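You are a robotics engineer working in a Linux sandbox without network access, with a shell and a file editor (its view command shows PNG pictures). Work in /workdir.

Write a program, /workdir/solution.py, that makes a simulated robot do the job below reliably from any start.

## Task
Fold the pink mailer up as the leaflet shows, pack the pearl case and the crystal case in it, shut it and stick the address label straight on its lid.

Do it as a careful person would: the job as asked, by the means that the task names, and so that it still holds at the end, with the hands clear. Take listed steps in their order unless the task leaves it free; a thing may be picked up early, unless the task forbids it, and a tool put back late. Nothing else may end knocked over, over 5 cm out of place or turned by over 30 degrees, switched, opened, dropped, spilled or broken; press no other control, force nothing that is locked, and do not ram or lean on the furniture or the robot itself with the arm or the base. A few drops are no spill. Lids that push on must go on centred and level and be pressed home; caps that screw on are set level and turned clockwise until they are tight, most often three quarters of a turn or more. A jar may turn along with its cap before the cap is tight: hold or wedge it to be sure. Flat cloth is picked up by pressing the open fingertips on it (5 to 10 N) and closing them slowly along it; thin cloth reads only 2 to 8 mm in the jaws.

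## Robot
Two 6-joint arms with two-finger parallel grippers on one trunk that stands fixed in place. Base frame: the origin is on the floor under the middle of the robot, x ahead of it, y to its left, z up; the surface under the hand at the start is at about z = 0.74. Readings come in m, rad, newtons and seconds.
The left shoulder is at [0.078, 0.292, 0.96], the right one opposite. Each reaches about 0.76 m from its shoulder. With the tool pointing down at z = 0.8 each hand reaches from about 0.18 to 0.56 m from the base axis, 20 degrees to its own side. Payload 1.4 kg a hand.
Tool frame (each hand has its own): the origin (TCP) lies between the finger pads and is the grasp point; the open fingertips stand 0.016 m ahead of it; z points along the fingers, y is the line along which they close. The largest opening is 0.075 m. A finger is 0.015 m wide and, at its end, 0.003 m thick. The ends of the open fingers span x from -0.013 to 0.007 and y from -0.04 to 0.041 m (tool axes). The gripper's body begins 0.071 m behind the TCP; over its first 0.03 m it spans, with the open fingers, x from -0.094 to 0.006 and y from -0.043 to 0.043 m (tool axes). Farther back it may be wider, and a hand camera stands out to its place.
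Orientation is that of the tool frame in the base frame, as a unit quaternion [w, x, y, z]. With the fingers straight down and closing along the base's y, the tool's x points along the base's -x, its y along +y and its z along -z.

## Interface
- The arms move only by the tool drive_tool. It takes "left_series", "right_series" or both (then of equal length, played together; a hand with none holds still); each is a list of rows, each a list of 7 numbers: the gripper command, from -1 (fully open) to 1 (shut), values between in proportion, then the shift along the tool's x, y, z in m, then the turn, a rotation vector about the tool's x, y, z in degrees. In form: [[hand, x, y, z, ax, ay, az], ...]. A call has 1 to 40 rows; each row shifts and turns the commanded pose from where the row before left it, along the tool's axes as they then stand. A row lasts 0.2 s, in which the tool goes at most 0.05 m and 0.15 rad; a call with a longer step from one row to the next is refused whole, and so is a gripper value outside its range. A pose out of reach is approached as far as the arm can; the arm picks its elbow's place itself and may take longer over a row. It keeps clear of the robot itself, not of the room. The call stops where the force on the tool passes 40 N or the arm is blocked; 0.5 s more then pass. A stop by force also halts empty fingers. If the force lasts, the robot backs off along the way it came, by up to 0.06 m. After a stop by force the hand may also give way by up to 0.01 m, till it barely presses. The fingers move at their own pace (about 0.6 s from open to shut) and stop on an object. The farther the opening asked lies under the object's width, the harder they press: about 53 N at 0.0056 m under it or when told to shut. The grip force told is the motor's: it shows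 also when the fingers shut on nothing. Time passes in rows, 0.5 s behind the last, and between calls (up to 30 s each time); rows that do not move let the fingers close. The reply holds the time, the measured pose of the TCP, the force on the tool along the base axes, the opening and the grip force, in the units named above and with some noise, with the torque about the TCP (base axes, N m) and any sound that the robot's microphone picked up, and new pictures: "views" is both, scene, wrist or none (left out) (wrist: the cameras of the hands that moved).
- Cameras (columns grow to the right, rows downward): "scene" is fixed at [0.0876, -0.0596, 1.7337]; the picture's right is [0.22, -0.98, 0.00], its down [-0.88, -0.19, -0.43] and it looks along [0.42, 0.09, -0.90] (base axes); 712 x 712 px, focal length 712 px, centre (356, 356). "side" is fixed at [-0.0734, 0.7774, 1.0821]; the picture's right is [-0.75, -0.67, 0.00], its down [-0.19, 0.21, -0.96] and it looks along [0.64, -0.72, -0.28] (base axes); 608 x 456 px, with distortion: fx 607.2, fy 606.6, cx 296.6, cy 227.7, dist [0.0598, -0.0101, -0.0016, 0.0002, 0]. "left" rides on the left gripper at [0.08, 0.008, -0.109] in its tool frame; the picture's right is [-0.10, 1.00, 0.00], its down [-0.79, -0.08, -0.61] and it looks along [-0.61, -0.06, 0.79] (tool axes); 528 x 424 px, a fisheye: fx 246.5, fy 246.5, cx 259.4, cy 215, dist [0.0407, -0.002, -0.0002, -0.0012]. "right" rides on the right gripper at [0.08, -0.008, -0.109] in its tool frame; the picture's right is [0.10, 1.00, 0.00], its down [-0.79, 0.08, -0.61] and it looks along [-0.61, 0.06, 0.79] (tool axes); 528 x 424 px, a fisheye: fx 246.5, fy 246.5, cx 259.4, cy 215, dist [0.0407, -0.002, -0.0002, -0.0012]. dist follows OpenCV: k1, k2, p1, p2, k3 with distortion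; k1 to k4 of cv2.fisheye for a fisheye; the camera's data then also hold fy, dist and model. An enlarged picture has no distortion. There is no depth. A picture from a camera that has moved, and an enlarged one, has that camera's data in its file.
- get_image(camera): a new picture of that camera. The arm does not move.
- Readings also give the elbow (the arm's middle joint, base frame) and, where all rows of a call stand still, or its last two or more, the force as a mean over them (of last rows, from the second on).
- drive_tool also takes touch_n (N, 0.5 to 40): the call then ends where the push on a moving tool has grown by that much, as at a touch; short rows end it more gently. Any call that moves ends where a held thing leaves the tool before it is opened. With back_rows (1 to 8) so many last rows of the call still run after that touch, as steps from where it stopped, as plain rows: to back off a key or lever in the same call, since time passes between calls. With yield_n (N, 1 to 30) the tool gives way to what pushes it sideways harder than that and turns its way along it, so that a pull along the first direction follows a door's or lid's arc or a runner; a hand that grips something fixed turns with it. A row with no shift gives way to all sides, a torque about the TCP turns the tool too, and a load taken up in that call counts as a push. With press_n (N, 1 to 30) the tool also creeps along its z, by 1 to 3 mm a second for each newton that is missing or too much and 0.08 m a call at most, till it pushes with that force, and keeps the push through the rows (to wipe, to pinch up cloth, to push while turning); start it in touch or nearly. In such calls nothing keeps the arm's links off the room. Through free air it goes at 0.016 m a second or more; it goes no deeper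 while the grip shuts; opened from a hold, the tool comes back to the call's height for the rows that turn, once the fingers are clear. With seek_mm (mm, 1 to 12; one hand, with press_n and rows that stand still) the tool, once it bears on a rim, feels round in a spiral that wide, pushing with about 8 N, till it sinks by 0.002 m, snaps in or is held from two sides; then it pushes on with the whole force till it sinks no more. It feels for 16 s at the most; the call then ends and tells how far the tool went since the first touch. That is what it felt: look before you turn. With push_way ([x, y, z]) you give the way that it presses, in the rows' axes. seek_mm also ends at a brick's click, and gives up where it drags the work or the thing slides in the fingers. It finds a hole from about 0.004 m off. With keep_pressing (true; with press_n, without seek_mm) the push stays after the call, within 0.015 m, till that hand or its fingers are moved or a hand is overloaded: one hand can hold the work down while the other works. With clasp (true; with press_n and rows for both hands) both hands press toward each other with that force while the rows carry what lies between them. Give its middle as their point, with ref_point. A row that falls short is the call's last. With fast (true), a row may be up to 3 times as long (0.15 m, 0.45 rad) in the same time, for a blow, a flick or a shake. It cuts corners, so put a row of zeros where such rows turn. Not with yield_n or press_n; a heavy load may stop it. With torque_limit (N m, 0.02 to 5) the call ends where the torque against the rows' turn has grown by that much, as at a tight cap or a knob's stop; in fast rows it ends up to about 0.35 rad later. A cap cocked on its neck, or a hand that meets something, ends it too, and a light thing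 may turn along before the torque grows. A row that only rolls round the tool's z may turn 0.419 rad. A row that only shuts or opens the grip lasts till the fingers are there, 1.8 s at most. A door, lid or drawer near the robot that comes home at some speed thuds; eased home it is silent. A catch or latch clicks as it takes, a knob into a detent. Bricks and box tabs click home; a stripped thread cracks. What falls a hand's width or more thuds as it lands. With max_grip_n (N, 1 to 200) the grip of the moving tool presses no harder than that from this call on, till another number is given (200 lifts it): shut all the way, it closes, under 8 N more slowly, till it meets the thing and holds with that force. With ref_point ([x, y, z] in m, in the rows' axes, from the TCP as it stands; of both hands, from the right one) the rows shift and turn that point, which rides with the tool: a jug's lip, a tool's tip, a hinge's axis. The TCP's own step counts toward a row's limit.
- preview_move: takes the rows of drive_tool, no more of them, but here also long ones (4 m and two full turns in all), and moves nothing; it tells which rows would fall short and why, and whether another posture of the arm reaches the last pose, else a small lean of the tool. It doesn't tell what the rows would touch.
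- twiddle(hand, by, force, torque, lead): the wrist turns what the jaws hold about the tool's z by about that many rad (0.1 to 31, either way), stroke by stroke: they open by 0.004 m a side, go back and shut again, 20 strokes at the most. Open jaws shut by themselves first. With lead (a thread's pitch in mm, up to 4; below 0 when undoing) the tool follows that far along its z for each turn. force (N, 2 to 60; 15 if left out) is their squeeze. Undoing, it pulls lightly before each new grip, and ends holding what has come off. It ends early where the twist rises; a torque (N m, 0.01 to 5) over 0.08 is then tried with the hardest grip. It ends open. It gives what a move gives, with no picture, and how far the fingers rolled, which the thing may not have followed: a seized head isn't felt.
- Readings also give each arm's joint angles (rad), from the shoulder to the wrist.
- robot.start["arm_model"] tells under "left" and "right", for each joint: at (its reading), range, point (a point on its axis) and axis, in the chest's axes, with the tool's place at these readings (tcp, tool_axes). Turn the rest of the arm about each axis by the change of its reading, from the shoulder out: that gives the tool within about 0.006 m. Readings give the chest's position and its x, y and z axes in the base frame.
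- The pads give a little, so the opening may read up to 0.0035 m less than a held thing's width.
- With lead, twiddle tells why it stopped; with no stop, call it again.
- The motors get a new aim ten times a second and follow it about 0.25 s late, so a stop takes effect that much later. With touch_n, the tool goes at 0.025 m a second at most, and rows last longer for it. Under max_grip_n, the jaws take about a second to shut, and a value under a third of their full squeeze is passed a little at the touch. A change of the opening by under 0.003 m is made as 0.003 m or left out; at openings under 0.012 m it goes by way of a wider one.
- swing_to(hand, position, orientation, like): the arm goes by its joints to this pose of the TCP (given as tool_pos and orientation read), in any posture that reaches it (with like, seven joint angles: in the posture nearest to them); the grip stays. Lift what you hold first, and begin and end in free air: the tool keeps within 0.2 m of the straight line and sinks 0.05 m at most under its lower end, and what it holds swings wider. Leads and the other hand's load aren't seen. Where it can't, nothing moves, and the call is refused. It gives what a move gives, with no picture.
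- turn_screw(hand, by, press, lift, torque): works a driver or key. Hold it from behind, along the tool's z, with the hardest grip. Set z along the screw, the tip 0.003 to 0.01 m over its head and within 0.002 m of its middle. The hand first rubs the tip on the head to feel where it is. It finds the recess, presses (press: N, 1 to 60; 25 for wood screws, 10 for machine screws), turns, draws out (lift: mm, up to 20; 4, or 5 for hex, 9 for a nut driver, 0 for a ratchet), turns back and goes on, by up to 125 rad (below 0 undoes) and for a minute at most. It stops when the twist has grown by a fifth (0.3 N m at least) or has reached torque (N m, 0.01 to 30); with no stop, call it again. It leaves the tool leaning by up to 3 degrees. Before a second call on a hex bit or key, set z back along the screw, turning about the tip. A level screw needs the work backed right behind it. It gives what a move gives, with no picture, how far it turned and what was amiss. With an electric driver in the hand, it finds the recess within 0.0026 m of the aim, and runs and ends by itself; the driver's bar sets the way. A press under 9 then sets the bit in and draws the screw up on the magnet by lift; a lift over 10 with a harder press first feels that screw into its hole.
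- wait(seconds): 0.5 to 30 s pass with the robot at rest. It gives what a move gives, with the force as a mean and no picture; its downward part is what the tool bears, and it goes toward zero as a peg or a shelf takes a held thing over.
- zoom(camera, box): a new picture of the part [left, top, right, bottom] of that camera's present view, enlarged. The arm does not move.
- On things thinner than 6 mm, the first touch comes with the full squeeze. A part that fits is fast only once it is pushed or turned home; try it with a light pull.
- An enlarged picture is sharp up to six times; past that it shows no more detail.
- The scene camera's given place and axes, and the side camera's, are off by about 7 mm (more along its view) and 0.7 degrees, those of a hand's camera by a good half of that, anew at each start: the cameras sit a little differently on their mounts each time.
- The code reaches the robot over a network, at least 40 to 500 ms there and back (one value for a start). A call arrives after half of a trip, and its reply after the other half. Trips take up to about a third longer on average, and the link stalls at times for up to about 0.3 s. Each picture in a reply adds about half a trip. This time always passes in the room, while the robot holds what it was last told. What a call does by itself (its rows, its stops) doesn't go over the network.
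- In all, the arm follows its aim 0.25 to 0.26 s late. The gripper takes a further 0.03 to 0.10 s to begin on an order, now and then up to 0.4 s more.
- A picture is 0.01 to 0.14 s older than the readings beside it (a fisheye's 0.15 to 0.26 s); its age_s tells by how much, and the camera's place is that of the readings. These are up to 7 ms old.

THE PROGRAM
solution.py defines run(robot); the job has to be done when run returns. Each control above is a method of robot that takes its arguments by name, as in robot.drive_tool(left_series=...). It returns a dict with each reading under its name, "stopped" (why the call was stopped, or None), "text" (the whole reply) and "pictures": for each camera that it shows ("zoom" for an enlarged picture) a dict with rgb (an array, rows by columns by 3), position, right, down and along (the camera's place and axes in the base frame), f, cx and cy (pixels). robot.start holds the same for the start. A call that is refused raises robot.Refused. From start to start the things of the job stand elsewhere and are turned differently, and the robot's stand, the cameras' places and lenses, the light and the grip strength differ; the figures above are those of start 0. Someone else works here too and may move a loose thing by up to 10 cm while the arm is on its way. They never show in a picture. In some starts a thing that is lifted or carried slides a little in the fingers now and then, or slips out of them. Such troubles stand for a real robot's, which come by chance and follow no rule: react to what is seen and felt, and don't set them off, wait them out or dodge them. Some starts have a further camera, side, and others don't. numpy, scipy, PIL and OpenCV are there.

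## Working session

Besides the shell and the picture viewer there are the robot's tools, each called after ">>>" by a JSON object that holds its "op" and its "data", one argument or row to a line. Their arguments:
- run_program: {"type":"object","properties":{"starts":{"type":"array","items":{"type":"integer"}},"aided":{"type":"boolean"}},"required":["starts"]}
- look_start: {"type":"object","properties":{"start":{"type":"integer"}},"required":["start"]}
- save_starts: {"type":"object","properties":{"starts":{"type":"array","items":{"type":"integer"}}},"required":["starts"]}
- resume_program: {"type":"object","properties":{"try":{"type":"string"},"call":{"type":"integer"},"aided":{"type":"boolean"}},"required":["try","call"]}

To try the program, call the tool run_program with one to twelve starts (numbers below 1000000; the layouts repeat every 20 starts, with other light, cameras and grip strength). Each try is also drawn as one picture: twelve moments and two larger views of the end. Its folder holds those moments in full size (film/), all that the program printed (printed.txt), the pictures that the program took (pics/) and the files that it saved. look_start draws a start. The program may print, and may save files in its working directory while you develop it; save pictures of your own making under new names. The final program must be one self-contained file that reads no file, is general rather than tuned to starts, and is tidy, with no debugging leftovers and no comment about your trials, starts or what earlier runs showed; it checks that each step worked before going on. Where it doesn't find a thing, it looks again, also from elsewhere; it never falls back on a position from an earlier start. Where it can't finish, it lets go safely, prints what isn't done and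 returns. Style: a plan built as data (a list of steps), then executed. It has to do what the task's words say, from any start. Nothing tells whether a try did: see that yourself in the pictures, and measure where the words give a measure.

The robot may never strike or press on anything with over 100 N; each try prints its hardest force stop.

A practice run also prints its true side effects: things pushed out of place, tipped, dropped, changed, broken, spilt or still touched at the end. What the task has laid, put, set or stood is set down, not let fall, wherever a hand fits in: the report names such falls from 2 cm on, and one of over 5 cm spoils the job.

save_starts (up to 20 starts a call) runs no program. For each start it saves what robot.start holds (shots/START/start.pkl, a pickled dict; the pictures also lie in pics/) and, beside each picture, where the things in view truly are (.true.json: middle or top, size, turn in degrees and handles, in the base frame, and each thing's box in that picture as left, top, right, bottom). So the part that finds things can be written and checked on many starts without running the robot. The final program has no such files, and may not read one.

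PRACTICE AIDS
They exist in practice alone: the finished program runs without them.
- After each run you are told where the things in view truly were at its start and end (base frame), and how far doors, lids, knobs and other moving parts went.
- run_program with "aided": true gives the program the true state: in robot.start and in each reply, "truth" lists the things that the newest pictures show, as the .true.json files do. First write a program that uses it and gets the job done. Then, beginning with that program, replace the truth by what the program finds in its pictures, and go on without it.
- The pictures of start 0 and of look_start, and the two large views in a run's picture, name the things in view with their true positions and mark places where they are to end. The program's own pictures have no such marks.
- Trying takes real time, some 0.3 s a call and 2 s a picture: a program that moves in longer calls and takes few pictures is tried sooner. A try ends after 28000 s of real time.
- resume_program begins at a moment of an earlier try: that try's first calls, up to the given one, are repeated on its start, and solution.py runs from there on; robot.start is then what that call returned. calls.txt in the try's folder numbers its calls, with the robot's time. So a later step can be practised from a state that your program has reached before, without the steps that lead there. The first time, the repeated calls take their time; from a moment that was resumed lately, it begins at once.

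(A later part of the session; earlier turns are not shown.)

```bash
cd /workdir/dev; cat p_job.py
```

```text
# ---------------------------------------------------------------- carrying moves out

TRAY_FLOOR = (0.16, 0.1, 0.02)     # where a case is clear of the wings and the tuck flap
APART = 0.02        # the two wrists have to keep this far apart, m
AMPLE = 0.014       # more room than this is no better, m
STATIONS = np.array([(x, y, yaw) for x in np.arange(0.27, 0.45, 0.01) for y in np.arange(-0.14, 0.15, 0.02)
                     for yaw in range(-138, -47, 6)])
SPOTS = np.array([(x, y, 0) for x in np.arange(0.25, 0.66, 0.025) for y in np.arange(-0.55, 0.56, 0.025)])
AROUND = np.mgrid[-0.27:0.271:0.005, -0.27:0.271:0.005].reshape(2, -1).T
BEARINGS = [(0, 0, 0), (60, 0, 0), (-70, 0, 0), (0, 20, 180), (0, 15, 90), (-70, 15, 0)]    # body, tilt and lean of a left hand that slides things
LAGGING = {'mailer': 0.61} | dict.fromkeys(CASES, 0.25)     # how far the fingertips slip on a thing that they slide, per m of its way
POSTS = [(0.35, 0.25, 0), (0.30, 0.42, 70), (0.42, 0.19, 0), (0.30, 0.17, -50)]    # where the left hand looks round from: x, y, body
DETOURS = list(product((0, -0.07, -0.15, 0.06), (0, 0.08, 0.16), (0, 0.05, 0.11)))


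def rehearse(moves, before=()):
    """The poses that moves lead each hand through, and those that the two hands have at once: [{hand: (tips, axes, gaps)}]."""
    def unlike(a, b):
        return np.linalg.norm(a.tip - b.tip) + 0.1 * np.linalg.norm(a.axes - b.axes) + abs(a.gap - b.gap)

    now, kept = dict(before), {}
    for verb, hand, aims, _ in moves:
        for i, one in enumerate(aims, 1):
            now[hand] = completed(one, now.get(hand, one))
            for hands, least in (((hand,), 0.002 if i == len(aims) else 0.01), (HANDS, 0.025)):
                if now.keys() >= set(hands) and all(sum(unlike(now[h], old[h]) for h in hands) > least for old in kept.setdefault(hands, [])):
                    kept[hands].append(dict(now))
        if verb in ('leave', 'spare'):
            now.pop(hand, None)
    return [{h: [np.array([old[h][i] for old in frames]) for i in range(3)] for h in hands} for hands, frames in kept.items()]


def in_batches(rate, poses):
    """`rate(poses)`, worked out for a few poses at a time to spare the memory."""
    return np.concatenate([rate(poses[i:i + 64]) for i in range(0, len(poses), 64)])


def differing(a, b):
    """About how far (m) the mailer's rim moves between two poses."""
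    return np.linalg.norm((a - b)[..., :2], axis=-1) + 0.002 * np.abs(wrap((a - b)[..., 2]))


def moved(one, pose):
    """An aim of a thing's own frame in the base frame."""
    origin, axes = placed(pose)
    changes = {'tip': lambda v: origin + axes @ v, 'axes': lambda v: axes @ v, 'push': lambda v: np.r_[axes @ v[:3], axes @ v[3:]]}
    return one._replace(**{key: change(getattr(one, key)) for key, change in changes.items() if getattr(one, key) is not None})


class Job:
    """What is known about the things, and the means to move among them."""

    def __init__(self, robot):
        self.rig = Rig(robot)
        self.poses = {}
        self.angles = self.seen = dict.fromkeys(CREASES, 0.0)   # as they should be now, and as they were last seen
        self.locked, self.packed = set(), set()
        self.room = None
        self.busy = {}      # the hands that touch something, with their last aims in that thing's frame
        self.kept = None    # the one of them that must not let go
        self.carried = {}   # what each hand carries
        self.seat = None    # where the feeder presented the label
        self.pinch = None
        self.working = []   # the creases that the present step bends

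    def fingertip(self, hand):
        """Where a hand is in the mailer's frame."""
        origin, axes = placed(self.poses['mailer'])
        return axes.T @ (self.rig.where(hand)[0] - origin)

    def blocks(self, but=None):
        """The cases that lie on the table."""
        return {name: Block(self.poses[name], size) for name, size in CASES.items()
                if name not in (but, *self.packed, *self.carried.values())}

    def state(self):
        return np.r_[self.poses['mailer'], [self.angles[name] for name in CREASES]]

    def card(self):
        return cKDTree(in_room(self.poses['mailer'], card_points(self.angles)))

    def lookout(self, hand, *passing):
        """Where a free hand waits: beside the mailer, the other hand, and any aims that the other hand is bound for."""
        sign, others = SIGN[hand], (self.rig.aim[OTHER[hand]], *passing)
        out = max(np.clip(sign * self.poses['mailer'][1], -0.1, 0.1) + 0.25, *(sign * other.tip[1] + 0.18 for other in others))
        return Aim(np.array([0.36 - sign * 0.04, sign * out, 0.93]), stance(0, 6, 180), 0.0 if hand in self.carried else OPENING)

    def leeway(self, hand, tips, axes, gaps, blocks=(), card=None):
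        """By how much (m) each of these poses of a hand is within reach and clear of everything."""
        arm = self.rig.arms[hand]
        postures = arm.read_at(tips, axes)
        balls = hull(tips, axes, gaps)
        clear = np.fmin(self.room.clearance(balls), from_blocks(BEAM[:1], hull(*arm.pose(postures), gaps))) - 0.005
        clear = np.minimum(clear, from_blocks(blocks, balls))
        if card:
            clear = np.minimum(clear, card.query(balls, distance_upper_bound=0.08)[0])
        ends = balls[..., FINGERTIPS, :]
        footing = np.where(ends[..., 2] < TABLE + 0.008, on_map(self.room.top, ends) - 0.006, 1.0)
        barred = [np.linalg.norm(tips - bad.tip, axis=-1) + 0.06 * np.linalg.norm(axes - bad.axes, axis=(-2, -1)) - 0.02 for bad in self.rig.barred[hand]]
        return np.min([(clear - BALLS).min(-1), footing.min(-1), 0.25 * (arm.margin(postures) - 0.04), *barred], 0)

    def slack(self, rehearsal, poses, blocks=(), card=None):
        """The least leeway of rehearsed moves, for each pose of the thing that they are meant for."""
        def room(some):
            turns = placed(some)[1][:, None]
            there = {hand: (in_room(some, tips), turns @ axes, gaps) for hand, (tips, axes, gaps) in part.items()}
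            rooms = AMPLE + 4 * (apart(self.rig.arms, there) - APART) if len(part) == 2 else self.leeway(*part, *there[min(part)], blocks, card)
            return rooms.min(1, initial=1.0)

        least = np.full(len(poses), 1.0)
        for part in sorted(rehearsal, key=len):
            hopeful = least > -0.01
            if hopeful.any():
                least[hopeful] = np.minimum(least[hopeful], in_batches(room, poses[hopeful]))
        return least

    def perform(self, moves, thing='mailer'):
        for verb, hand, aims, options in (move for move in moves if move.verb != 'spare'):
            for one in aims:
                self.busy[hand] = completed(one, self.busy.get(hand, one))
            arguments = [hand, [moved(one, self.poses[thing]) for one in aims]] if hand else []
            getattr(self, verb)(*arguments, **options)

    def swing(self, hand, goal, rest=0):
        """Take the freest of many ways to the goal."""
        rig, card, blocks, other = self.rig, self.card(), self.blocks().values(), self.rig.aim[OTHER[hand]]
        rig.correct(hand, -rig.arms[hand].shift)
        tips, axes = rig.arms[hand].arc(rig.aim[hand][:2], goal[:2], 0.04)
        if np.isnan(tips).any():
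            rig.bar(hand, goal)
        bump = np.sin(np.linspace(0, np.pi, len(tips) + 1)[1:, None])
        ways = np.array([tips + np.minimum(steep * bump, 1) * detour * [1, SIGN[hand], 1] for steep in (2, 1) for detour in DETOURS])
        turns = np.broadcast_to(axes, ways.shape + (3,))
        room = np.minimum(self.leeway(hand, ways, turns, goal.gap, blocks, card),
                          apart(rig.arms, {hand: (ways, turns, goal.gap), OTHER[hand]: other[:3]}) - APART)
        if hand in self.carried:
            room = np.minimum(room, card.query(ways, distance_upper_bound=0.08)[0] - 0.04)
        strain = np.clip(0.02 - rig.arms[hand].margin(rig.arms[hand].read_at(ways, turns)), 0, None)
        best = np.argmin((np.clip(AMPLE - room, 0, None) ** 2 + 10 * strain).sum(1) + 2e-4 * np.abs(ways - tips).max(1).sum(1))
        log_way(hand, room[best], best)
        way = [Aim(tip, turned, goal.gap, FREE) for tip, turned in zip(ways[best], axes)]
        rig.travel({hand: way[(len(way) - 1) % 2::2]}, rest=rest, carrying=hand in self.carried)

    def withdraw(self, hand, *passing):
        lookout = self.lookout(hand, *passing)
        if hand not in self.busy and np.linalg.norm(self.rig.aim[hand].tip - lookout.tip) > 0.05:
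            self.swing(hand, lookout, rest=2)

    def approach(self, hand, aims, by):
        self.withdraw(OTHER[hand], *aims)
        self.swing(hand, aims[0], rest=2)
        if by:
            self.glance(hand, by)

    def play(self, ways, **options):
        stop = self.rig.play(ways, carrying=bool(self.carried.keys() & ways.keys()), **options)
        if stop:
            raise Trouble(f'a hand was stopped: {stop}')

    def go(self, hand, aims, settle=False, **options):
        self.play({hand: aims}, **options)
        if settle:
            self.rig.settle(hand)

    def leave(self, hand, aims, **options):
        self.carried.pop(hand, None)
        if aims:
            self.go(hand, aims, **options)
        self.busy.pop(hand, None)
        self.kept = None if self.kept == hand else self.kept
        self.swing(hand, self.lookout(hand), rest=2)

    def expect(self, fact, otherwise):
        if not fact:
            raise Trouble(otherwise)

    def bearing(self, hand, _):
        self.expect(np.linalg.norm(self.rig.where(hand)[0] - self.rig.aim[hand].tip) < 0.014, f'the {hand} hand has missed its hold')

    def keep(self, hand, _):
        self.expect(self.holds(hand, CARD), 'the card is not in the fingers')
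        self.kept = hand

    def creased(self, bent):
        self.angles = self.angles | bent

    def hold(self, seconds):
        self.rig.call('wait', seconds=seconds)

    def holds(self, hand, width):
        return -np.interp(width, [0.002, 0.04], [0.001, 0.007]) < self.rig.gap(hand) - width < 0.003

    def held(self, hand, _, name, width):
        self.expect(self.holds(hand, width), f'the {name} is not in the fingers')
        self.carried[hand] = name

    def sticky(self, hand, _):
        self.carried[hand] = 'label'

    def recover(self):
        """Let go of whatever the hands touch, but not of the label, and draw them back."""
        if self.kept and not self.holds(self.kept, CARD):
            self.kept = None
        for hand in sorted(self.busy.keys() - {self.kept}, key=self.rig.gap, reverse=True):
            now = self.rig.aim[hand]
            gap = 0.0 if self.carried.get(hand) == 'label' else min(max(self.rig.gap(hand), now.gap) + 0.012, OPENING)
            ways = now.tip + np.array([(0.045, 0.035), (0.045, 0), (0, 0.035), (0.015, 0)]) @ [UP, -now.axes[:, 2]]
            clear = ways[np.argmax(np.minimum(self.leeway(hand, ways, np.array([now.axes] * 4), gap), 0.005))]
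            self.rig.play({hand: [Aim(push=FREE), Aim(gap=gap, rows=3), Aim(clear)]}, step=0.015, max_grip_n=200 if gap else 30)
            if gap:
                self.carried.pop(hand, None)
            del self.busy[hand]
            self.withdraw(hand)

    # ------------------------------------------------------------ looking

    def glance(self, hand, name):
        """Check from close by that a thing is still in its place, and learn how far the hand is off there."""
        view, pose, tip = self.rig.see(hand), self.poses[name], self.rig.aim[hand].tip
        if name == 'mailer':
            edges, kind = card_edges([view], self.state()), OF_CARD
        elif name == 'label':
            edges, kind = label_edges([view], pose, FEEDER[2]), OF_LABEL
        else:
            edges, kind = case_edges([view], name, pose, self.state()), OF_BLOCK
        shift, share = seeming_shift(view, edges[0], kind, tip)
        log_glance(self, hand, name, view, shift, share)
        if share < 0.35 or np.linalg.norm(shift) > (0.015 if share > 0.6 else 0.008):
            raise Trouble(f'the {name} is not where it was')
        self.rig.correct(hand, -shift)

    def close_views(self):
        """What the free hands' cameras and the fixed ones show of the mailer."""
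        free = [hand for hand in HANDS if hand not in self.busy]
        for hand in sorted(free, key=lambda hand: -SIGN[hand] * self.rig.aim[hand].tip[1]):
            self.withdraw(hand)
        points = in_room(self.poses['mailer'], card_points(self.angles, True))
        return [view for view in [self.rig.see(hand) for hand in free] + [self.rig.see(name, points, 20) for name in self.rig.fixed] if view]

    def look_round(self):
        """More and more views of the whole table, from one post after another."""
        free, views = [hand for hand in HANDS if hand not in self.busy], []
        for x, y, body in POSTS:
            posts = {hand: self.lookout(hand)._replace(tip=np.array([x, SIGN[hand] * y, 0.98]), axes=stance(SIGN[hand] * body, 10, 180)) for hand in free}
            self.rig.travel({hand: self.rig.direct(hand, post) for hand, post in posts.items()}, rest=2)
            views += [self.rig.see(name) for name in (*free, *self.rig.fixed)]
            yield views

    def look(self, bent=None):
        """Find the mailer anew; `bent` tells which creases should have changed, and to what."""
        bent, before, pose = bent or {}, self.seen, self.poses['mailer']
        raised = [name for name in CREASES if name in bent or abs(before[name]) > 4]
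        self.creased(bent)
        for views in chain([self.close_views()], self.look_round()):
            fits = [find_card(views[-6:], pose, self.angles, bent)]
            if any(abs(before[name] - angle) > 20 for name, angle in bent.items()):
                fits += [fit for fit in [find_card(views[-6:], pose, before, bent)] if fit[2] > fits[0][2] + 0.05]
            if fits[-1][2] < 0.68:
                fits += [find_card(views[-6:], start, before, raised) for start in (pose, pink_middle(views, pose, before))]
            found, angles, share = max(fits, key=lambda fit: fit[2])
            log_look(self, views[-6:], bent, found, angles, share)
            if share > 0.58:
                self.poses['mailer'] = found
                self.angles = self.seen = snapped(angles, self.locked)
                return views
        raise Trouble('the mailer is not to be seen')

    def locate(self, *names, least=1):
        """Find cases or the label anew, from at least so many posts."""
        missing = set(names)
        for count, views in enumerate(self.look_round(), 1):
            for name in sorted(missing) if count >= least else ():
                pose, share = find_label(views) if name == 'label' else find_case(views, name, self.state(), self.poses.get(name))
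                log_locate(self, views, name, pose, share)
                near = share and np.linalg.norm((pose - self.poses.get(name, pose))[:2]) < 0.12
                if share > (0.5 if count == len(POSTS) else 0.7 if near else 0.85):
< truncated lines 279-383 >
...).values())
                     for over in (0, 0.07)] + [footing, (raised.query(balls, distance_upper_bound=0.06)[0] - BALLS).min(-1) - 0.004]
            steps = np.cumprod(np.min(rooms, 0) > 0, 0).sum(0)
            strokes[hand] += [(count, ends[:, i], axes) for i, count in enumerate(steps) if count > 2]
        return strokes

    def drag(self, name, route, points, height):
        """Slide a thing along the first part of the route under the fingertips: of both hands if they can, for one cannot turn it."""
        strokes = self.strokes(name, route, points, height)
        teams = [(0.01 * one[0], {hand: one}) for hand in HANDS for one in strokes[hand]]
        teams += [(min(a[0], b[0]) + 25 * min(np.linalg.norm(a[1][0] - b[1][0]), 0.24), {'left': a, 'right': b})
                  for a in strokes['left'] for b in strokes['right'] if a[1][0, 1] > b[1][0, 1] + 0.09]
        for _, team in sorted(teams, key=lambda team: -team[0]):
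            count = min(steps for steps, _, _ in team.values())
            poses = {hand: (tips[:count], np.array([axes] * count), 0.014) for hand, (_, tips, axes) in team.items()}
            if len(team) == 1 or apart(self.rig.arms, poses).min() > APART:
                break
        else:
            raise Trouble(f'no hand can slide the {name}')
        log('  drag', name, count, 'of', len(route), [(h, t[0].round(2), a[0][:, 0].round(1)) for h, (t, a, _) in poses.items()])

        def over(hand, i, height, force=0, pull=0, rows=1):
            tips, axes, gap = poses[hand]
            return Aim(tips[i] + height * UP, axes[i], gap, push(pull * unit(tips[i] - tips[i - 1]) - force * UP), rows)

        for hand in set(HANDS) - set(team):
            self.withdraw(hand, over(OTHER[hand], 0, 0))
        for hand in team:
            self.swing(hand, over(hand, 0, 0.07))
        self.busy.update(dict.fromkeys(team))
        self.play({h: [over(h, 0, 0.005), over(h, 0, 0, rows=2), over(h, 0, 0, 5.5)] for h in team}, rest=1)
        self.play({h: [over(h, i, 0, 5.5, 3.3) for i in range(1, count)] for h in team}, step=0.012, rest=2)
        self.poses[name] = route[count - 1]
        self.play({h: [over(h, -1, 0, 3), over(h, -1, 0), over(h, -1, 0.07)] for h in team})
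        for hand in team:
            self.leave(hand, [])

    # ------------------------------------------------------------ moving the cases

    def ways_to_take(self, name, candidates):
        """Those of the grips by which the case can be taken, each with its leeway; that of the farther hand counts for less."""
        pose, blocks, card = self.poses[name][None], self.blocks(name).values(), self.card()
        rated = [(self.slack(rehearse(take(name, grip, 2)), pose, blocks, card)[0], grip) for grip in candidates]
        return [(min(room, AMPLE) * (1 if SIGN[grip.hand] * pose[0, 1] > 0 else 0.3), grip) for room, grip in rated if room > 0]

    def carry(self, name, grip, goal, floor=0):
        """Take a case to the goal, or back to where it was if it cannot be set down there."""
        start = self.poses[name]
        try:
            self.perform(take(name, grip), name)
            self.poses[name] = goal
            self.perform(put(name, grip, floor), name)
        except Trouble:
            if grip.hand in self.carried and self.holds(grip.hand, grip.width / 1000):
                self.poses[name] = start
                self.play({grip.hand: [Aim(np.r_[self.rig.aim[grip.hand].tip[:2], TABLE + CARRY / 1000], push=FREE)]})
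                self.perform(put(name, grip), name)
            self.carried.clear()
            raise

    def stow(self, names, swept):
        """Set one of these cases down well away from the swept points, where it will be easy to pack."""
        self.locate(*names)
        away = cKDTree(swept[swept[:, 2] < TABLE + 0.06, :2]).query(SPOTS[:, :2])[0]
        for name in names:
            blocks, card, free = self.blocks(name).values(), self.card(), self.bare(name)
            merit = np.minimum(away, 0.14) - 0.15 * np.linalg.norm(SPOTS[:, :2] - self.poses[name][:2], axis=1)
            spots = SPOTS[np.argsort(-np.where((free > 0.055) & (away > 0.055), merit, -1))[:30]]
            goals = (spots[:, None] + np.arange(0, 180, 20)[:, None] * UP).reshape(-1, 3)
            handy = np.max([self.slack(rehearse(take(name, grip)), goals, blocks, card) for grip in grips(name, [PACKING_LEAN])], 0)
            for _, grip in sorted(self.ways_to_take(name, grips(name, (20, 35, 5, 50, -15), True)), key=lambda way: -way[0]):
                both = np.concatenate([goals, goals + 180 * UP])
                room = np.minimum(self.slack(rehearse(put(name, grip)), both, blocks, card), np.tile(handy, 2))
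                if room.max() > 0.005:
                    goal = both[np.argmax(np.minimum(room, AMPLE) - 0.0003 * np.tile(np.arange(len(goals)) // 9, 2))]
                    log('  stow', name, self.poses[name].round(3), grip, goal.round(3))
                    return self.carry(name, grip, goal)
        self.fetch(names[0])

    def bare(self, name):
        """How much bare table there is round each spot, if this case is not counted."""
        places = SPOTS + TABLE * UP
        return np.min([on_map(self.room.top, places), self.room.clearance(places), from_blocks(self.blocks(name).values(), places) - 0.02], 0)

    def fetch(self, name):
        """Slide a case that no hand can take to the nearest spot where one can; it lags behind the fingertips."""
        start, blocks, card = self.poses[name], self.blocks(name).values(), self.card()
        goals = SPOTS[(self.bare(name) > 0.045) & (card.query(SPOTS + TABLE * UP)[0] > 0.05)] + start * UP
        room = np.max([self.slack(rehearse(take(name, grip, 2)), goals, blocks, card) for grip in grips(name, (35, 5))], 0)
        goal = goals[np.argmax(np.minimum(room, AMPLE) - 0.15 * np.linalg.norm(goals - start, axis=1))]
        length, width, height = CASES[name]
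        top = AROUND[(np.abs(AROUND) < [length / 2, width / 2]).all(1)]
        self.drag(name, np.linspace(start, goal + 0.03 * unit(goal - start), 12), np.c_[top, np.full(len(top), height)], height)


# ---------------------------------------------------------------- the steps; each one checks that it has worked

def measure(job):
    job.poses['mailer'] = calibrate(job.rig)


def survey(job):
    views = job.locate('label', *CASES, least=3)
    job.room = Room(views, job.poses['mailer'], Block(feeder_pose(job.poses['label']), FEEDER))
    job.look()


def bend(job, wanted, moves, *arguments):
    """Make the moves unless the creases are at the wanted angles already: {crease: (least, usual, most)}."""
    def amiss():
        return [name for name, (least, _, most) in wanted.items() if not least <= job.angles[name] <= most]

    job.working = list(wanted)
    if amiss():
        job.make_room(moves(job, *arguments))
        job.perform(moves(job, *arguments))
        job.look({name: usual for name, (_, usual, _) in wanted.items()})
    for name in amiss():
        raise Trouble(f'the {name} stands at {job.angles[name]:.0f} degrees')


def lock(job, hand, moves):
    """Roll a side wall over and lock it."""
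    job.working = ['back'] + [f'{hand} {name}' for name in ('outer', 'top', 'inner')]
    if job.kept or not latched(job):
        job.make_room(moves(job))
        job.perform(moves(job))
    job.look(dict.fromkeys(job.working, 89.7))
    if min(job.angles['back'], job.angles[f'{hand} outer']) < 80:
        job.rig.clicks = 0
        raise Trouble(f'the {hand} wall has not locked')
    job.locked.add(hand)
    job.angles = job.seen = snapped(job.angles, job.locked)


def pack(job, name, place):
    """Take a case and set it down on the tray's floor, `place` mm right of the middle."""
    def in_tray(grip):
        return np.r_[in_room(job.poses['mailer'], [(place / 1000, 0.004, 0)])[0, :2], job.poses['mailer'][2] + 90 - grip.body]

    for _ in range(5):
        job.locate(name)
        corners = in_room(job.poses[name], [(x, y, 0) for x in (-0.5, 0.5) for y in (-0.5, 0.5)] * np.array(CASES[name]))
        if from_blocks([Block(job.poses['mailer'], TRAY_FLOOR, -0.01)], corners).max() < 0:
            return job.packed.add(name)
        job.make_room([go('left', *[aim((place, 4, z), pointing(0, PACKING_LEAN, 180), 55) for z in (7, CARRY)])])
        ways = [(min(room, job.slack(rehearse(put(name, grip, 1.6)), in_tray(grip)[None])[0]), grip)
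                for room, grip in job.ways_to_take(name, grips(name, [PACKING_LEAN]))]
        room, grip = max(ways, default=(0, None))
        log('  pack', name, room, grip)
        if room > 0:
            job.carry(name, grip, in_tray(grip), 1.6)
        else:
            job.stow([name], job.card().data)
        job.look()
    raise Trouble(f'the {name} is not in the mailer')


def choose_pinch(job):
    """The first of the roomiest ways to take the label by which it can also be laid on the lid."""
    job.room.feeder = Block(feeder_pose(job.seat), np.subtract(FEEDER, 0.014))     # now the fingers have to come close to it
    rooms = {pinch: min(job.slack(rehearse(peel(pinch)), job.seat[None])[0], 0.005) for pinch in PINCHES}
    for pinch in sorted(rooms, key=rooms.get, reverse=True):
        if rooms[pinch] > -0.015 and job.rating(rehearse(stick(pinch)), STATIONS).max() > 0.005:
            log('  pinch', pinch, rooms[pinch])
            return pinch
    raise Trouble('no hand can reach the label')


def label_on_feeder(job, views):
    """Where the label lies, at its seat or behind it, and how well the views bear that out."""
    way = heading(job.seat[2] + 90)
    pose, share = max((fit_label(views, job.seat + back * way) for back in np.arange(0, 0.05, 0.012)), key=lambda fit: fit[1])
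    face = in_room(pose, list(product(np.linspace(-0.022, 0.022, 5), np.linspace(-0.01, 0.03, 5), FEEDER[2:])))
    return pose, share * (max(view.sample(view.colours.white, view.project(face)).mean() for view in views) > 0.6)


def slipped_back(job):
    """Find the label anew. Returns how far (mm) it has slipped back from where its feeder presented it."""
    for views in job.look_round() if job.seat is not None else ():
        pose, share = label_on_feeder(job, views)
        log_locate(job, views, 'label', pose, share)
        if share > 0.7:
            job.poses['label'] = pose
            return 1000 * (pose - job.seat) @ heading(pose[2] + 90)
    before = job.poses['label']
    job.locate('label', least=3)
    found, job.poses['label'] = job.poses['label'], before
    job.expect(np.linalg.norm((found - before)[:2]) < 0.12, 'the label is not on its feeder')
    job.poses['label'] = job.seat = found
    return 0


def peel_label(job):
    if not job.carried:
        job.expect(slipped_back(job) < 12, 'the label has slipped back on its feeder')
        job.pinch = choose_pinch(job)
        job.make_room(stick(job.pinch))
        job.perform(peel(job.pinch), 'label')
        job.busy.clear()
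        job.withdraw(job.pinch.hand)
    share = label_on_feeder(job, [job.rig.see(name) for name in (job.pinch.hand, *job.rig.fixed)])[1]
    log('  note left on feeder', round(share, 2))
    if share > 0.57:
        job.carried.clear()
        raise Trouble('the label is still on its feeder')


def label_on_lid(job):
    """Where on the lid the label lies (mm)."""
    views, (origin, axes) = job.look(), placed(job.poses['mailer'])
    pose, share = fit_label(views, np.r_[(origin + axes @ np.r_[LABEL_AT, 0] / 1000)[:2], job.poses['mailer'][2]], LID_TOP / 1000)
    log_case(job, views, 'label', (pose, share))
    if share < 0.4:
        raise Trouble('the label is not on the lid')
    return 1000 * (axes.T @ (placed(pose)[0] - origin))[:2]


def stick_label(job):
    if job.carried:
        job.make_room(stick(job.pinch))
        job.perform(stick(job.pinch))
    label_on_lid(job)


def smooth_label(job):
    middle = label_on_lid(job)
    job.make_room(smooth('left', middle))
    job.perform(smooth('left', middle))
    label_on_lid(job)


# ---------------------------------------------------------------- the plan

PLAN = [('measure the arms against the mailer', measure),
        ('look round', survey),
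        *[(f'loosen the {h} inner wall', bend, {f'{h} inner': (13, 19, 180)}, flip, h, f'{h} inner', 0, 0, 42) for h in HANDS],
        *[step for h in HANDS for step in (
            (f'lift the {h} back ear', bend, {f'{h} back ear': (6.5, 10, 180)}, flip, h, f'{h} back ear', 72, 0, 33),
            (f'fold the {h} back ear', bend, {f'{h} back ear': (88, 98, 125)}, sweep, h, f'{h} back ear', 74, 0, 25, 0, 163,
             (-SIDE[h] * 45, -20), pointing(0, 15, SIDE[h] * 90), 1.2))],
        ('lift the front wall', bend, {'front': (11, 18, 180)}, flip, 'left', 'front', -70, -90, 35),
        ('raise the front wall', bend, {'front': (81, 89, 98)}, sweep, 'left', 'front', -66, -90, 1, 75, 159, (55, 0), pointing(0, 32, -90), 3.5),
        *[(f'fold the {h} front ear', bend, {f'{h} front ear': (86, 98, 135)}, fold_front_ear, h) for h in HANDS[::-1]],
        ('lift the back wall', bend, {'back': (24, 35, 95)}, lift_back),
        ('lock the left side wall', lock, 'left', lock_left),
        ('lock the right side wall', lock, 'right', lock_right),
        ('pack the pearl case', pack, 'pearl case', 30),
        ('pack the crystal case', pack, 'crystal case', -30),
        *[(f'fold the {h} wing', bend, {f'{h} wing': (83, 91, 100)}, fold_wing, h) for h in HANDS[::-1]],
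        ('fold the tuck flap', bend, {'tuck': (52, 62, 130), 'lid': (-40, -12, 40)}, fold_tuck),
        ('shut the lid', bend, {'lid': (85, 90, 95)}, shut),
        ('peel the label off its feeder', peel_label),
        ('lay the label on the lid', stick_label),
        ('press the label on', smooth_label)]
TRIES = 12


def attempt(job, step, *arguments):
    """Carry a step out, afresh after each trouble. Returns the last trouble, or None if the step is done."""
    job.working, job.rig.clicks, job.rig.barred = [], 0, {hand: [] for hand in HANDS}
    for count in range(TRIES):
        try:
            if count and job.room:
                job.recover()
                job.look({name: job.angles[name] for name in job.working})
            return step(job, *arguments)
        except Trouble as trouble:
            log('  TROUBLE', trouble)
            last = trouble
    return last


def let_go(job):
    """Leave everything lying, with the hands clear."""
    job.kept = None
    job.recover()
    if job.carried:
        job.perform(put_back(job.pinch), 'label')


def run(robot):
    job = Job(robot)
    for done, (name, *step) in enumerate(PLAN):
        trouble = attempt(job, *step)
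        if trouble:
            print(f'Could not {name}: {trouble}. Not done: ' + '; '.join(name for name, *_ in PLAN[done:]) + '.')
            attempt(job, let_go)
            return
    print('The mailer is folded, packed, shut and labelled.')
```

```bash
cd /workdir/dev; cat n_cases.py; cat x_lab.py; cat x_lock.py | head -50
```

```text
# ---------------------------------------------------------------- the cases

Grip = namedtuple('Grip', 'hand body lean width')
PACKING_LEAN = 35
CARRY = 85      # height at which a case passes over the tray's walls, mm


def grips(name, leans, across_length=False):
    """Ways to hold a case by two sides, with the hand leaning along them."""
    length, width, _ = np.array(CASES[name]) * 1000
    bodies = {0: width, 180: width} | ({90: length, -90: length} if across_length and length < 60 else {})
    return [Grip(hand, body, lean, size) for lean in leans for hand in HANDS for body, size in bodies.items()]


def on_case(grip, height, opened=None, force=0, rows=1):
    gap = 0 if opened is None else min(grip.width + opened, 75)
    return aim((0, 0, 5 + height), stance(grip.body, grip.lean, grip.body + 180), gap, force=-force * UP, rows=rows)


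def take(name, grip, floor=0):
    yield approach(grip.hand, on_case(grip, floor + 70, 22), name)
    yield go(grip.hand, on_case(grip, floor + 18, 22), rest=1, settle=True)
    yield go(grip.hand, on_case(grip, floor, 22), rest=2)
    yield go(grip.hand, on_case(grip, floor), rest=3, max_grip_n=45)
    yield held(grip.hand, name, grip.width)
    yield go(grip.hand, on_case(grip, floor + 20), on_case(grip, CARRY), step=0.02)


def put(name, grip, floor=0):
    yield approach(grip.hand, on_case(grip, CARRY), 'mailer' if floor else None)
    yield go(grip.hand, on_case(grip, floor + 10), step=0.015, rest=1, settle=True)
    yield held(grip.hand, name, grip.width)
    yield go(grip.hand, on_case(grip, floor, rows=2), on_case(grip, floor, force=2), rest=2)
    yield leave(grip.hand, on_case(grip, floor), on_case(grip, floor, 9, rows=4), on_case(grip, floor + 20, 9), on_case(grip, 95, 9), step=0.02)


# ---------------------------------------------------------------- the label

Pinch = namedtuple('Pinch', 'hand side tilt roll')      # the side of the gripper's body, and how the hand leans
PINCHES = [Pinch(hand, side, *how) for how in ((35, 0), (35, 20), (28, 0), (28, 20), (20, 0), (13, 0), (9, 0), (9, -15))
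           for side in (1, -1) for hand in HANDS]
STRIP = 26.7    # the length of the label's end that bends up, mm
PEELING = [(0, 0), (2, 8), (6, 16), (14, 25), (20, 45), (20, 80)]     # the fingers' way once they have it: along, up
LID_TOP = 54.5
LABEL_AT = (20, 2.5)    # where the leaflet shows the label's middle on the lid, mm


def pinching(pinch, tilt):
    """The hand's axes with the label running out of the fingers along y and downward."""
    return pointing(pinch.side * 90, tilt, 180) @ turn(Y, pinch.roll)


def scooping(pinch, angle, ahead=0, over=0, gap=None, rows=1):
    """An aim for the lower fingertip under the label's overhanging end, which it has bent up by this angle."""
    slope, (out, rise, _) = np.radians(pinch.tilt), STRIP * heading(angle)
    widest = min(17 / np.sin(slope), 75)
    height = min(rise, 20) - min(widest * np.sin(slope) - 2.5, 12)
    point = (0, STRIP - out + (rise - height) * np.tan(slope) + ahead - 500 * LABEL[1], 1000 * FEEDER[2] + height + over)
    return aim(point, pinching(pinch, pinch.tilt), widest if gap is None else gap, -Y, rows=rows)


def peeling(pinch, along, height, gap=0, rows=1):
    """An aim from where the end is pinched. By then it lies along the finger, for edge on it would be jolted off its feeder."""
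    return scooping(pinch, 80 - pinch.tilt, 1 + along, height, gap, rows)


def peel(pinch):
    """Scoop up the end that overhangs the feeder, pinch it and draw the label off."""
    def slowly(*aims, rest=2, **options):
        return go(pinch.hand, *aims, step=0.005, rest=rest, **options)

    back = 1 - pinch.tilt / 2
    yield approach(pinch.hand, scooping(pinch, 0, back, 45), 'label')
    yield go(pinch.hand, scooping(pinch, 0, back), rest=1, settle=True)
    yield slowly(scooping(pinch, 0, rows=2))
    yield sticky(pinch.hand)
    yield slowly(*[scooping(pinch, angle, 2 + (angle > 4), rows=2) for angle in np.linspace(4, 80 - pinch.tilt, 9)])
    yield slowly(*[peeling(pinch, 0, 0, gap) for gap in np.arange(0, 1000 * scooping(pinch, 0).gap + 1, 5)[::-1]], rest=4, max_grip_n=30)
    yield held(pinch.hand, 'label', 0)
    yield slowly(*[peeling(pinch, *place) for place in PEELING])


def put_back(pinch):
    down = [peeling(pinch, *place) for place in PEELING[::-1]]
    yield approach(pinch.hand, down[0], None)
    yield leave(pinch.hand, *down, peeling(pinch, 0, 0, 12, 4), peeling(pinch, -15, 10, 12), peeling(pinch, -15, 50, 12), step=0.005)


def stick(pinch):
    """Lay the label down from its far end on, hold it there with the other hand and slip the fingers out."""
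    hand, helper, reach = pinch.hand, OTHER[pinch.hand], 58

    def at(angle, gap=0, back=0, height=0, rows=1):
        end = np.array([LABEL_AT[0], LABEL_AT[1] + 33, LID_TOP])
        return aim(end + turn(X, -angle) @ (-reach * Y) - back * Y + height * UP, pinching(pinch, 50), gap, -Y, rows=rows)

    def pin(height, force=0, rows=1):
        axes = pointing(SIDE[helper] * 90, 30, -SIDE[helper] * 90)
        return aim((LABEL_AT[0], LABEL_AT[1] + 14, LID_TOP + height), axes, force=-force * UP, rows=rows)

    yield approach(hand, at(43, height=45))
    yield go(hand, at(43, height=8), rest=1, settle=True)
    yield go(hand, at(40), step=0.005, rest=2)
    yield go(hand, *[at(a) for a in np.linspace(40, 5, 8)], step=0.005, rest=2)
    yield approach(helper, pin(60))
    yield go(helper, pin(6), rest=1)
    yield go(helper, pin(0), pin(0, 5), step=0.005, rest=2)
    yield go(hand, at(5, 10, rows=3), at(5, 10, 12, 1), at(5, 10, 30, 1), step=0.005, rest=1)
    yield leave(hand, at(5, 10, 45, 10), at(5, 10, 45, 60), step=0.01)
    yield leave(helper, pin(0), pin(60))


def smooth(hand, middle):
    """Press the label on all along."""
    def at(along, height, force=0, rows=1):
        return aim((middle[0], middle[1] + along, LID_TOP + height), pointing(0), 36, force=-force * UP, rows=rows)

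    yield approach(hand, at(30, 60))
    for along in (30, 15, 0, -15, -30):
        yield go(hand, at(along, 8), at(along, 0), at(along, 0, 6, 2), Aim(rows=2), at(along, 0), at(along, 8), step=0.01)
    yield leave(hand, at(-30, 60))

def lab(job,tag=''):
    t=_P[0].T.get('address label'); o,a=placed(job.poses['label']); p,R=job.rig.where('right'); g=job.rig.gap('right')
    log('   label',tag,(a.T@(np.array(t['centre'])-o)*1000).round(1),t['yaw'],t.get('tilt'),'tips',*[(a.T@(p+s*g/2*R[:,1]-o)*1000).round(1) for s in(-1,1)],'e',(a.T@(p-job.rig.aim['right'].tip)*1000).round(1),'F',(a.T@job.rig.force('right')).round(1))
def peel_test(job):
    global both
    slipped_back(job); job.pinch=choose_pinch(job)
    def both(j,tag=''):
        lab(j)
        if 'side' in j.rig.fixed and j.rig.aim['right'].tip[2]<0.84: j.rig.see('side',in_room(j.poses['label'],[(x,y,0.075+z) for x in(-.03,.03) for y in(-.05,.04) for z in (-0.01,0.035)]),4)
    job.perform(peel(job.pinch),'label'); job.busy.clear(); job.withdraw('right'); job.rig.see('scene'); job.rig.see('right'); lab(job,'END')
_run=run
def run(robot):
    global TRIES
    l=[t for t in robot.start['truth'] if t['name']=='address label'][0]['centre']
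    if min(np.hypot(l[0]-x,l[1]-y) for x,y in((0.141,-0.522),(0.241,-0.32)))<0.02:
        PLAN[2:]=[('peel',peel_test)]; TRIES=2
    else: TRIES=5
    _run(robot)

_both=both
def both(job,tag=''):
    A=tang(0); s='left' if STEP[0]==13 else 'right'
    if STEP[0] not in (13,14) or A.get(s+' outer',0)<80: return _both(job,tag)
    o,a=placed(job.poses['mailer']); m=_P[0].T['mailer']; f=lambda v,n=0:','.join(f'{x:.{n}f}' for x in v)
    p,R=job.rig.where(s)
    log('   .',f"{f(a.T@(p-o)*1000,1)} e {f(a.T@(p-job.rig.aim[s].tip)*1000,1)} r {f(np.degrees(a.T@rotvec(R@job.rig.aim[s].axes.T)),1)} F {f(a.T@job.rig.force(s))} g{job.rig.gap(s)*1000:.1f}/{job.rig.reading[s+'_grasp_force']:.0f} box {f(a.T@(np.array(m['centre'])-o)*1000,1)} {wrap(m['yaw']-job.poses['mailer'][2]):.1f}",
        f"o {A[s+' outer']:.1f} t {A[s+' top']:.1f} i {A[s+' inner']:.1f} sum {A[s+' top']+A[s+' inner']:.1f} ears {A[s+' front ear']:.1f} {A[s+' back ear']:.1f} f {A['front']:.1f} b {A['back']:.1f}")
```

```bash
cd /workdir/dev; sed -n 279,383p p_job.py; cat y_dev.py | head -120
```

```text
                    self.poses[name] = pose
                    missing.remove(name)
            if not missing:
                return views
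        raise Trouble(f'the {missing.pop()} is not to be seen')

    # ------------------------------------------------------------ making room for a step

    def lying(self, poses, blocks=()):
        """By how much the mailer, folded as it is, would keep clear of things and on the table at these poses."""
        def room(some):
            there = in_room(some, points)
            clear = np.minimum(self.room.clearance(there), from_blocks(blocks, there))
            return np.minimum(clear.min(-1) - 0.002, on_map(self.room.top, in_room(some, base)).min(-1) + 0.015)

        points, base = np.vstack([card_points(self.angles, True), card_points(self.angles)]), card_points({}, True)[:4]
        points = points[np.unique((points / 0.015).round(), axis=0, return_index=True)[1]]
        return in_batches(room, poses.reshape(-1, 3)).reshape(poses.shape[:-1])

    def rating(self, aims, poses, blocks=()):
        rating = self.lying(poses, blocks)
        fit = rating > min(-0.005, np.median(rating))
        if fit.any():
            rating[fit] = np.minimum(rating[fit], self.slack(aims, poses[fit], blocks))
        return np.where(fit, np.minimum(rating, AMPLE), -1.0)

    def route(self, goal):
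        """Poses that lead the mailer to the goal, bulging as far as it takes to pass things by."""
        start, middle = self.poses['mailer'], np.array([[0, 0.043, 0]])
        spin = wrap(goal[2] - start[2])
        ends = in_room(np.array([start, goal]), middle)[:, 0]
        t = np.linspace(0, 1, int(max(abs(spin) / 5, np.linalg.norm(ends[1] - ends[0]) / 0.012)) + 3)[:, None]
        turned = start * UP + t * spin * UP
        straight = turned + ends[0] + t * (ends[1] - ends[0]) - in_room(turned, middle)[:, 0]
        bulges = np.array([(x, y, 0) for x in np.arange(-0.08, 0.09, 0.02) for y in np.arange(-0.08, 0.09, 0.02)])
        routes = straight + np.sin(np.pi * t) * bulges[:, None]
        cost = (np.clip(0.018 - self.lying(routes), 0, None) ** 2).mean(1) + 2e-4 * np.linalg.norm(bulges, axis=1)
        return routes[cost.argmin()]

    def make_room(self, moves):
        """Shift the mailer, and any case that is in the way, till the moves can be made."""
        aims, stations = rehearse(moves, self.busy), STATIONS
        for _ in range(16):
            here, blocks = self.poses['mailer'], self.blocks()
            if self.rating(aims, here[None], blocks.values())[0] >= 0:
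                return
            poses = np.vstack([stations, here])
            far = np.abs(np.c_[poses[:, :2] - here[:2], poses[:, 1], wrap(poses[:, 2] + 90)]) @ [0.02, 0.02, 0.03, 0.0002]
            rating = self.rating(aims, poses, blocks.values())
            if not self.busy and (rating - far).max() < 0.75 * AMPLE - far.min():
                rating = np.maximum(rating, self.rating(aims, poses) - 0.25 * AMPLE)
            goal = poses[np.argmax(rating - far)]
            log('  room', here.round(3), '->', goal.round(3), f'rating {rating[np.argmax(rating - far)] * 1000:.0f}')
            if self.rating(aims, goal[None])[0] < 0:
                break
            route = self.route(goal)
            swept = np.vstack([in_room(route, card_points(self.angles)).reshape(-1, 3)] + [
                hull(in_room(goal, tips), placed(goal)[1] @ axes, gaps).reshape(-1, 3) for part in aims for tips, axes, gaps in part.values()])
            crowding = [name for name, block in blocks.items() if from_blocks([block], swept).min() < 0.012]
            if crowding and not self.busy:
                self.stow(crowding, swept)
                self.look()
                continue
            self.shift(route)
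            self.look()
            if differing(self.poses['mailer'], here) < 0.004:
                stations = stations[differing(stations, goal) > 0.025]
        raise Trouble('there is no room to work on the mailer')

    def shift(self, route):
        """Take the mailer along the route, or along its first part: by its front wall if that stands free."""
        if self.busy:
            return self.tow(route)
        reach = {hand: np.cumprod(self.slack(rehearse(take_front(hand)), route) > 0).sum() for hand in HANDS}
        hand, shut = max(reach, key=reach.get), self.angles['lid'] > 45
        if shut or self.angles['front'] < 70 or reach[hand] < 3:
            return self.drag('mailer', route, card_points(self.angles) + CARD / 2 * UP, 0.0545 if shut else CARD)
        self.perform(take_front(hand))
        self.tow(route[:reach[hand]])
        self.perform(release_front(hand))

    def tow(self, route):
        """Lead the mailer along the route with the hand that holds it."""
        (hand, grip), = self.busy.items()
        self.go(hand, [moved(grip._replace(push=FREE), pose) for pose in route] + [moved(grip, route[-1])], step=0.008, rest=2)
        self.poses['mailer'] = route[-1]

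    def strokes(self, name, route, points, height):
        """For each hand, ways to bear on a thing's level top while it goes along the route: (steps that work, tips, axes)."""
        top = cKDTree(points[np.abs(points[:, 2] - height) < 0.003, :2])
        off = cKDTree(AROUND[top.query(AROUND)[0] > 0.007])
        raised = cKDTree(np.vstack([points[points[:, 2] > height + 0.004], UP]))
        spots = top.data[np.unique((top.data / 0.025).round(), axis=0, return_index=True)[1]]
        way = [np.c_[spots, np.full(len(spots), height)]]
        for a, b in zip(route, route[1:]):
            way.append(way[-1] + (in_room(b, way[-1]) - in_room(a, way[-1])) @ placed(b)[1] * LAGGING[name])
        tips, (origins, turns) = in_room(route, way), placed(route)
        gone = np.linalg.norm(tips - tips[0], axis=-1)
        footing = np.minimum(off.query(np.array(way)[..., :2])[0] - 0.014 - 0.1 * gone, 0.12 - gone)
        strokes = {hand: [] for hand in HANDS}
        for hand, (body, tilt, lean) in product(set(HANDS) - set(self.carried), BEARINGS):
            axes = stance(SIGN[hand] * body, tilt, SIGN[hand] * lean)
            ends = tips + 0.005 * np.sin(np.radians(tilt)) * UP
            balls = (hull(ends, axes, 0.014) - origins[:, None, None]) @ turns[:, None]
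            rooms = [self.leeway(hand, ends + over * UP, np.broadcast_to(axes, ends.shape + (3,)), 0.014, self.blocks(name).values())

# ================================================================ dev harness
import pickle, os, traceback, sys, base64, zlib, time
np.set_printoptions(precision=4,suppress=True,linewidth=220)
_LOG=[None]; _P=[None]; DRY=globals().get('DRY'); VERB=[1]
def log(*a):
    if _LOG[0] is None: _LOG[0]=open('log.txt','a')
    print(f'[{_P[0].n if _P[0] else 0}]',*a,file=_LOG[0],flush=True)
def pname(n): return n.replace('pink mailer ','').replace(' wall top',' top').replace(' wall','').replace('lid wing','wing').replace(' flap','').replace('pink ','')
class Proxy:
    def __init__(s,r,n=0): s.r=r; s.n=n; s.start=r.start; s.Refused=r.Refused; s.T={}; s.seen={}; s.eat(r.start)
    def eat(s,rep):
        for t in rep.get('truth',[]): s.T[pname(t['name'])]=t; s.seen[pname(t['name'])]=s.n
    def __getattr__(s,k):
        f=getattr(s.r,k)
        def g(**kw):
            s.n+=1; rep=f(**kw); s.eat(rep)
            extra=[l for l in rep['text'].split('\n') if l and not l.startswith(('left_','right_','time','chest','left joints','right joints','stops so far'))]
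            if k=='drive_tool' and (extra or rep['stopped']): log('  !!',str(extra)[:200])
            return rep
        return g
def short(n): return ''.join(w[0] for w in n.split()) if n!='tuck' else 'tk'
def tpose(n): t=_P[0].T[n]; return np.array([*t['centre'][:2],t['yaw']],float)
def tang(since): return {n:t['now'] for n,t in _P[0].T.items() if 'now' in t and _P[0].seen[n]>=since}
def fa(A): return ' '.join(f'{short(n)}={a:.0f}' for n,a in sorted(A.items()) if abs(a)>1.5)
def both(job,tag=''):
    if 'mailer' not in job.poses: return
    o,a=placed(job.poses['mailer']); m=_P[0].T.get('mailer'); out=[]; f=lambda v,n=0:','.join(f'{x:.{n}f}' for x in v)
    for h in [h for h in job.busy if job.busy[h]]:
        p,R=job.rig.where(h); out.append(f"{h[0].upper()} {f(a.T@(p-o)*1000)} e {f(a.T@(p-job.rig.aim[h].tip)*1000)} F {f(a.T@job.rig.force(h),1)} g{job.rig.gap(h)*1000:.0f}")
    ap=apart(job.rig.arms,{h:job.rig.aim[h][:3] for h in HANDS})
    log('    .',tag,' | '.join(out),f'apart {ap*1000:.0f}' if ap<0.03 else '','|',m and f"box {f(a.T@(np.array(m['centre'])-o)*1000)} {wrap(m['yaw']-job.poses['mailer'][2]):.0f} t{m['tilt']}",fa({n:a for n,a in tang(_P[0].n-1).items() if abs(a-SHOWN.get(n,0))>1.5 and not SHOWN.update({n:a})}))
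_go=Job.go; SHOWN={}
def go_(s,h,aims,**k):
    try: _go(s,h,aims,**k)
    finally: both(s,h[0])
Job.go=go_
_see=Rig.see
def see_(s,name,*a,**k):
    v=_see(s,name,*a,**k)
    if v: v.call=_P[0].n; v.name=name
    return v
Rig.see=see_
def meta(v): return {k:x for k,x in v.__dict__.items() if k in('position','axes','focal','centre','model','dist','size','call','name')}
def record(kind,job,views,**more):
    A=tang(min([v.call for v in views]+[_P[0].n]))
    pickle.dump(dict(kind=kind,views=[meta(v) for v in views],pose=job.poses['mailer'],angles=dict(job.angles),tangles=A,truth={n:t for n,t in _P[0].T.items() if 'now' not in t},busy=list(job.busy),step=STEP[0],**more),open('looks.pkl','ab')); return A
def terr(n,p,per=360):
    n={'label':'address label'}.get(n,n)
    if n not in _P[0].T or p is None: return '?'
    e=p-tpose(n); return f'{e[0]*1000:.0f},{e[1]*1000:.0f},{wrap(e[2],per):.1f}'
def log_look(s,views,bent,pose,A,q):
    T=record('look',s,views,bent=bent); d=pose-s.poses['mailer']
    log('  look',f'{pose[0]*1000:.0f},{pose[1]*1000:.0f},{pose[2]:.0f} d{d[0]*1000:.0f},{d[1]*1000:.0f},{d[2]:.0f} e{terr("mailer",pose)} q{q:.2f}',' '.join(f"{short(n)}={A[n]:.0f}"+(f"/{T[n]:.0f}" if abs(A[n]-T.get(n,A[n]))>2.5 else '') for n in A if n in bent or abs(A[n]-T.get(n,A[n]))>4 or abs(A[n]-s.angles[n])>6))
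def log_glance(s,h,name,view,shift,q):
    record('glance',s,[view],name=name,at=s.poses[name],tip=s.rig.aim[h].tip)
    log('  g'+h[0].upper(),','.join(f'{x:.1f}' for x in placed(s.poses[name])[1].T@shift*1000),f'q{q:.2f}')
def log_locate(s,views,name,pose,q):
    record('locate',s,views,name=name); log('  at',name[:5],f'n{len(views)} e{terr(name,pose,360 if name=="label" else 180)} q{q:.2f}')
def log_case(s,views,name,fit):
    record('case',s,views,name=name,at=fit[0]); o,a=placed(s.poses['mailer']); p=a.T@(placed(fit[0])[0]-o)*1000
    log('  in',name[:5],f'{p[0]:.0f},{p[1]:.0f},{wrap(fit[0][2]-s.poses["mailer"][2],180):.1f} e{terr(name,fit[0],180)} q{fit[1]:.2f}')
def log_way(h,room,best):
    if room.min()<min(0.002,room[0]-0.002,room[-1]-0.002): log('  note way',h[0],f'{room.min()*1000:.0f} at {room.argmin()}/{len(room)} ends {room[0]*1000:.0f} {room[-1]*1000:.0f} b{best}')
def dump(job,i):
    r=job.rig.robot; job.rig.robot=None
    d=job.__dict__|{'pinch':job.pinch and tuple(job.pinch),'busy':{h:tuple(a) for h,a in job.busy.items()},'room':job.room and {k:(tuple(v) if k=='feeder' else (v*1000).clip(-120,120).round().astype(np.int8)) for k,v in job.room.__dict__.items()},'rig':job.rig.__dict__|{'barred':0,'arms':{h:a.__dict__ for h,a in job.rig.arms.items()},'aim':{h:tuple(a) for h,a in job.rig.aim.items()},'lenses':{k:{a:b for a,b in v.__dict__.items() if a!='colours'}|{'rgb':None} for k,v in job.rig.lenses.items()}}}
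    pickle.dump((d,i,r.n,r.T),open(f'ck_{i:02d}.pkl','wb')); job.rig.robot=r
def make(cls,d): o=cls.__new__(cls); o.__dict__.update(d); return o
def restore(d,robot):
    job=make(Job,{'seat':None,'seen':d['angles'],'locked':{h for h in HANDS if d['angles'][h+' top']==89.7}}|d);  job.kept=d.get('kept','left' if d['busy'] else None); job.pinch=job.pinch and Pinch(*job.pinch); job.rig=make(Rig,d['rig']|{'barred':{h:[] for h in HANDS}}); job.rig.arms={h:make(Arm,{'shoulder':a['foot']}|a) for h,a in d['rig']['arms'].items()}; job.rig.robot=robot
    job.rig.aim={h:Aim(*a) for h,a in job.rig.aim.items()}; job.busy={h:Aim(*a) for h,a in job.busy.items()}; job.rig.lenses={k:make(View,v) for k,v in job.rig.lenses.items()}
    job.room=d['room'] and make(Room,{k:(Block(*v) if k=='feeder' else v/1000.) for k,v in d['room'].items()}); return job
STEP=[0]
def run(robot):
    first=0
    if RESUME:
        d,first,n,T=pickle.loads(zlib.decompress(base64.b64decode(RESUME))); _P[0]=robot=Proxy(robot,n); robot.seen=dict.fromkeys(T,0)|robot.seen; robot.T=T|robot.T; job=restore(d,robot)
    else:
        _P[0]=robot=Proxy(robot); job=Job(robot)
    try:
        for i,(name,fn,*args) in enumerate(PLAN):
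            if i<first: continue
            if i>=STOP: break
            STEP[0]=i; log('=== step',i,name,f'cpu {time.process_time():.0f} mb {__import__("resource").getrusage(0).ru_maxrss//1024}'); ok=not attempt(job,fn,*args)
            if not ok: log('GIVEN UP'); attempt(job,let_go); return
            dump(job,i+1)
        log('END OK')
    except Exception:
        t=traceback.format_exc().split('\n'); log('Traceback',' < '.join(l.strip()[18:].split(', ',1)[-1] for l in t[::-1] if l.startswith('  File'))[:190],t[-2])
```

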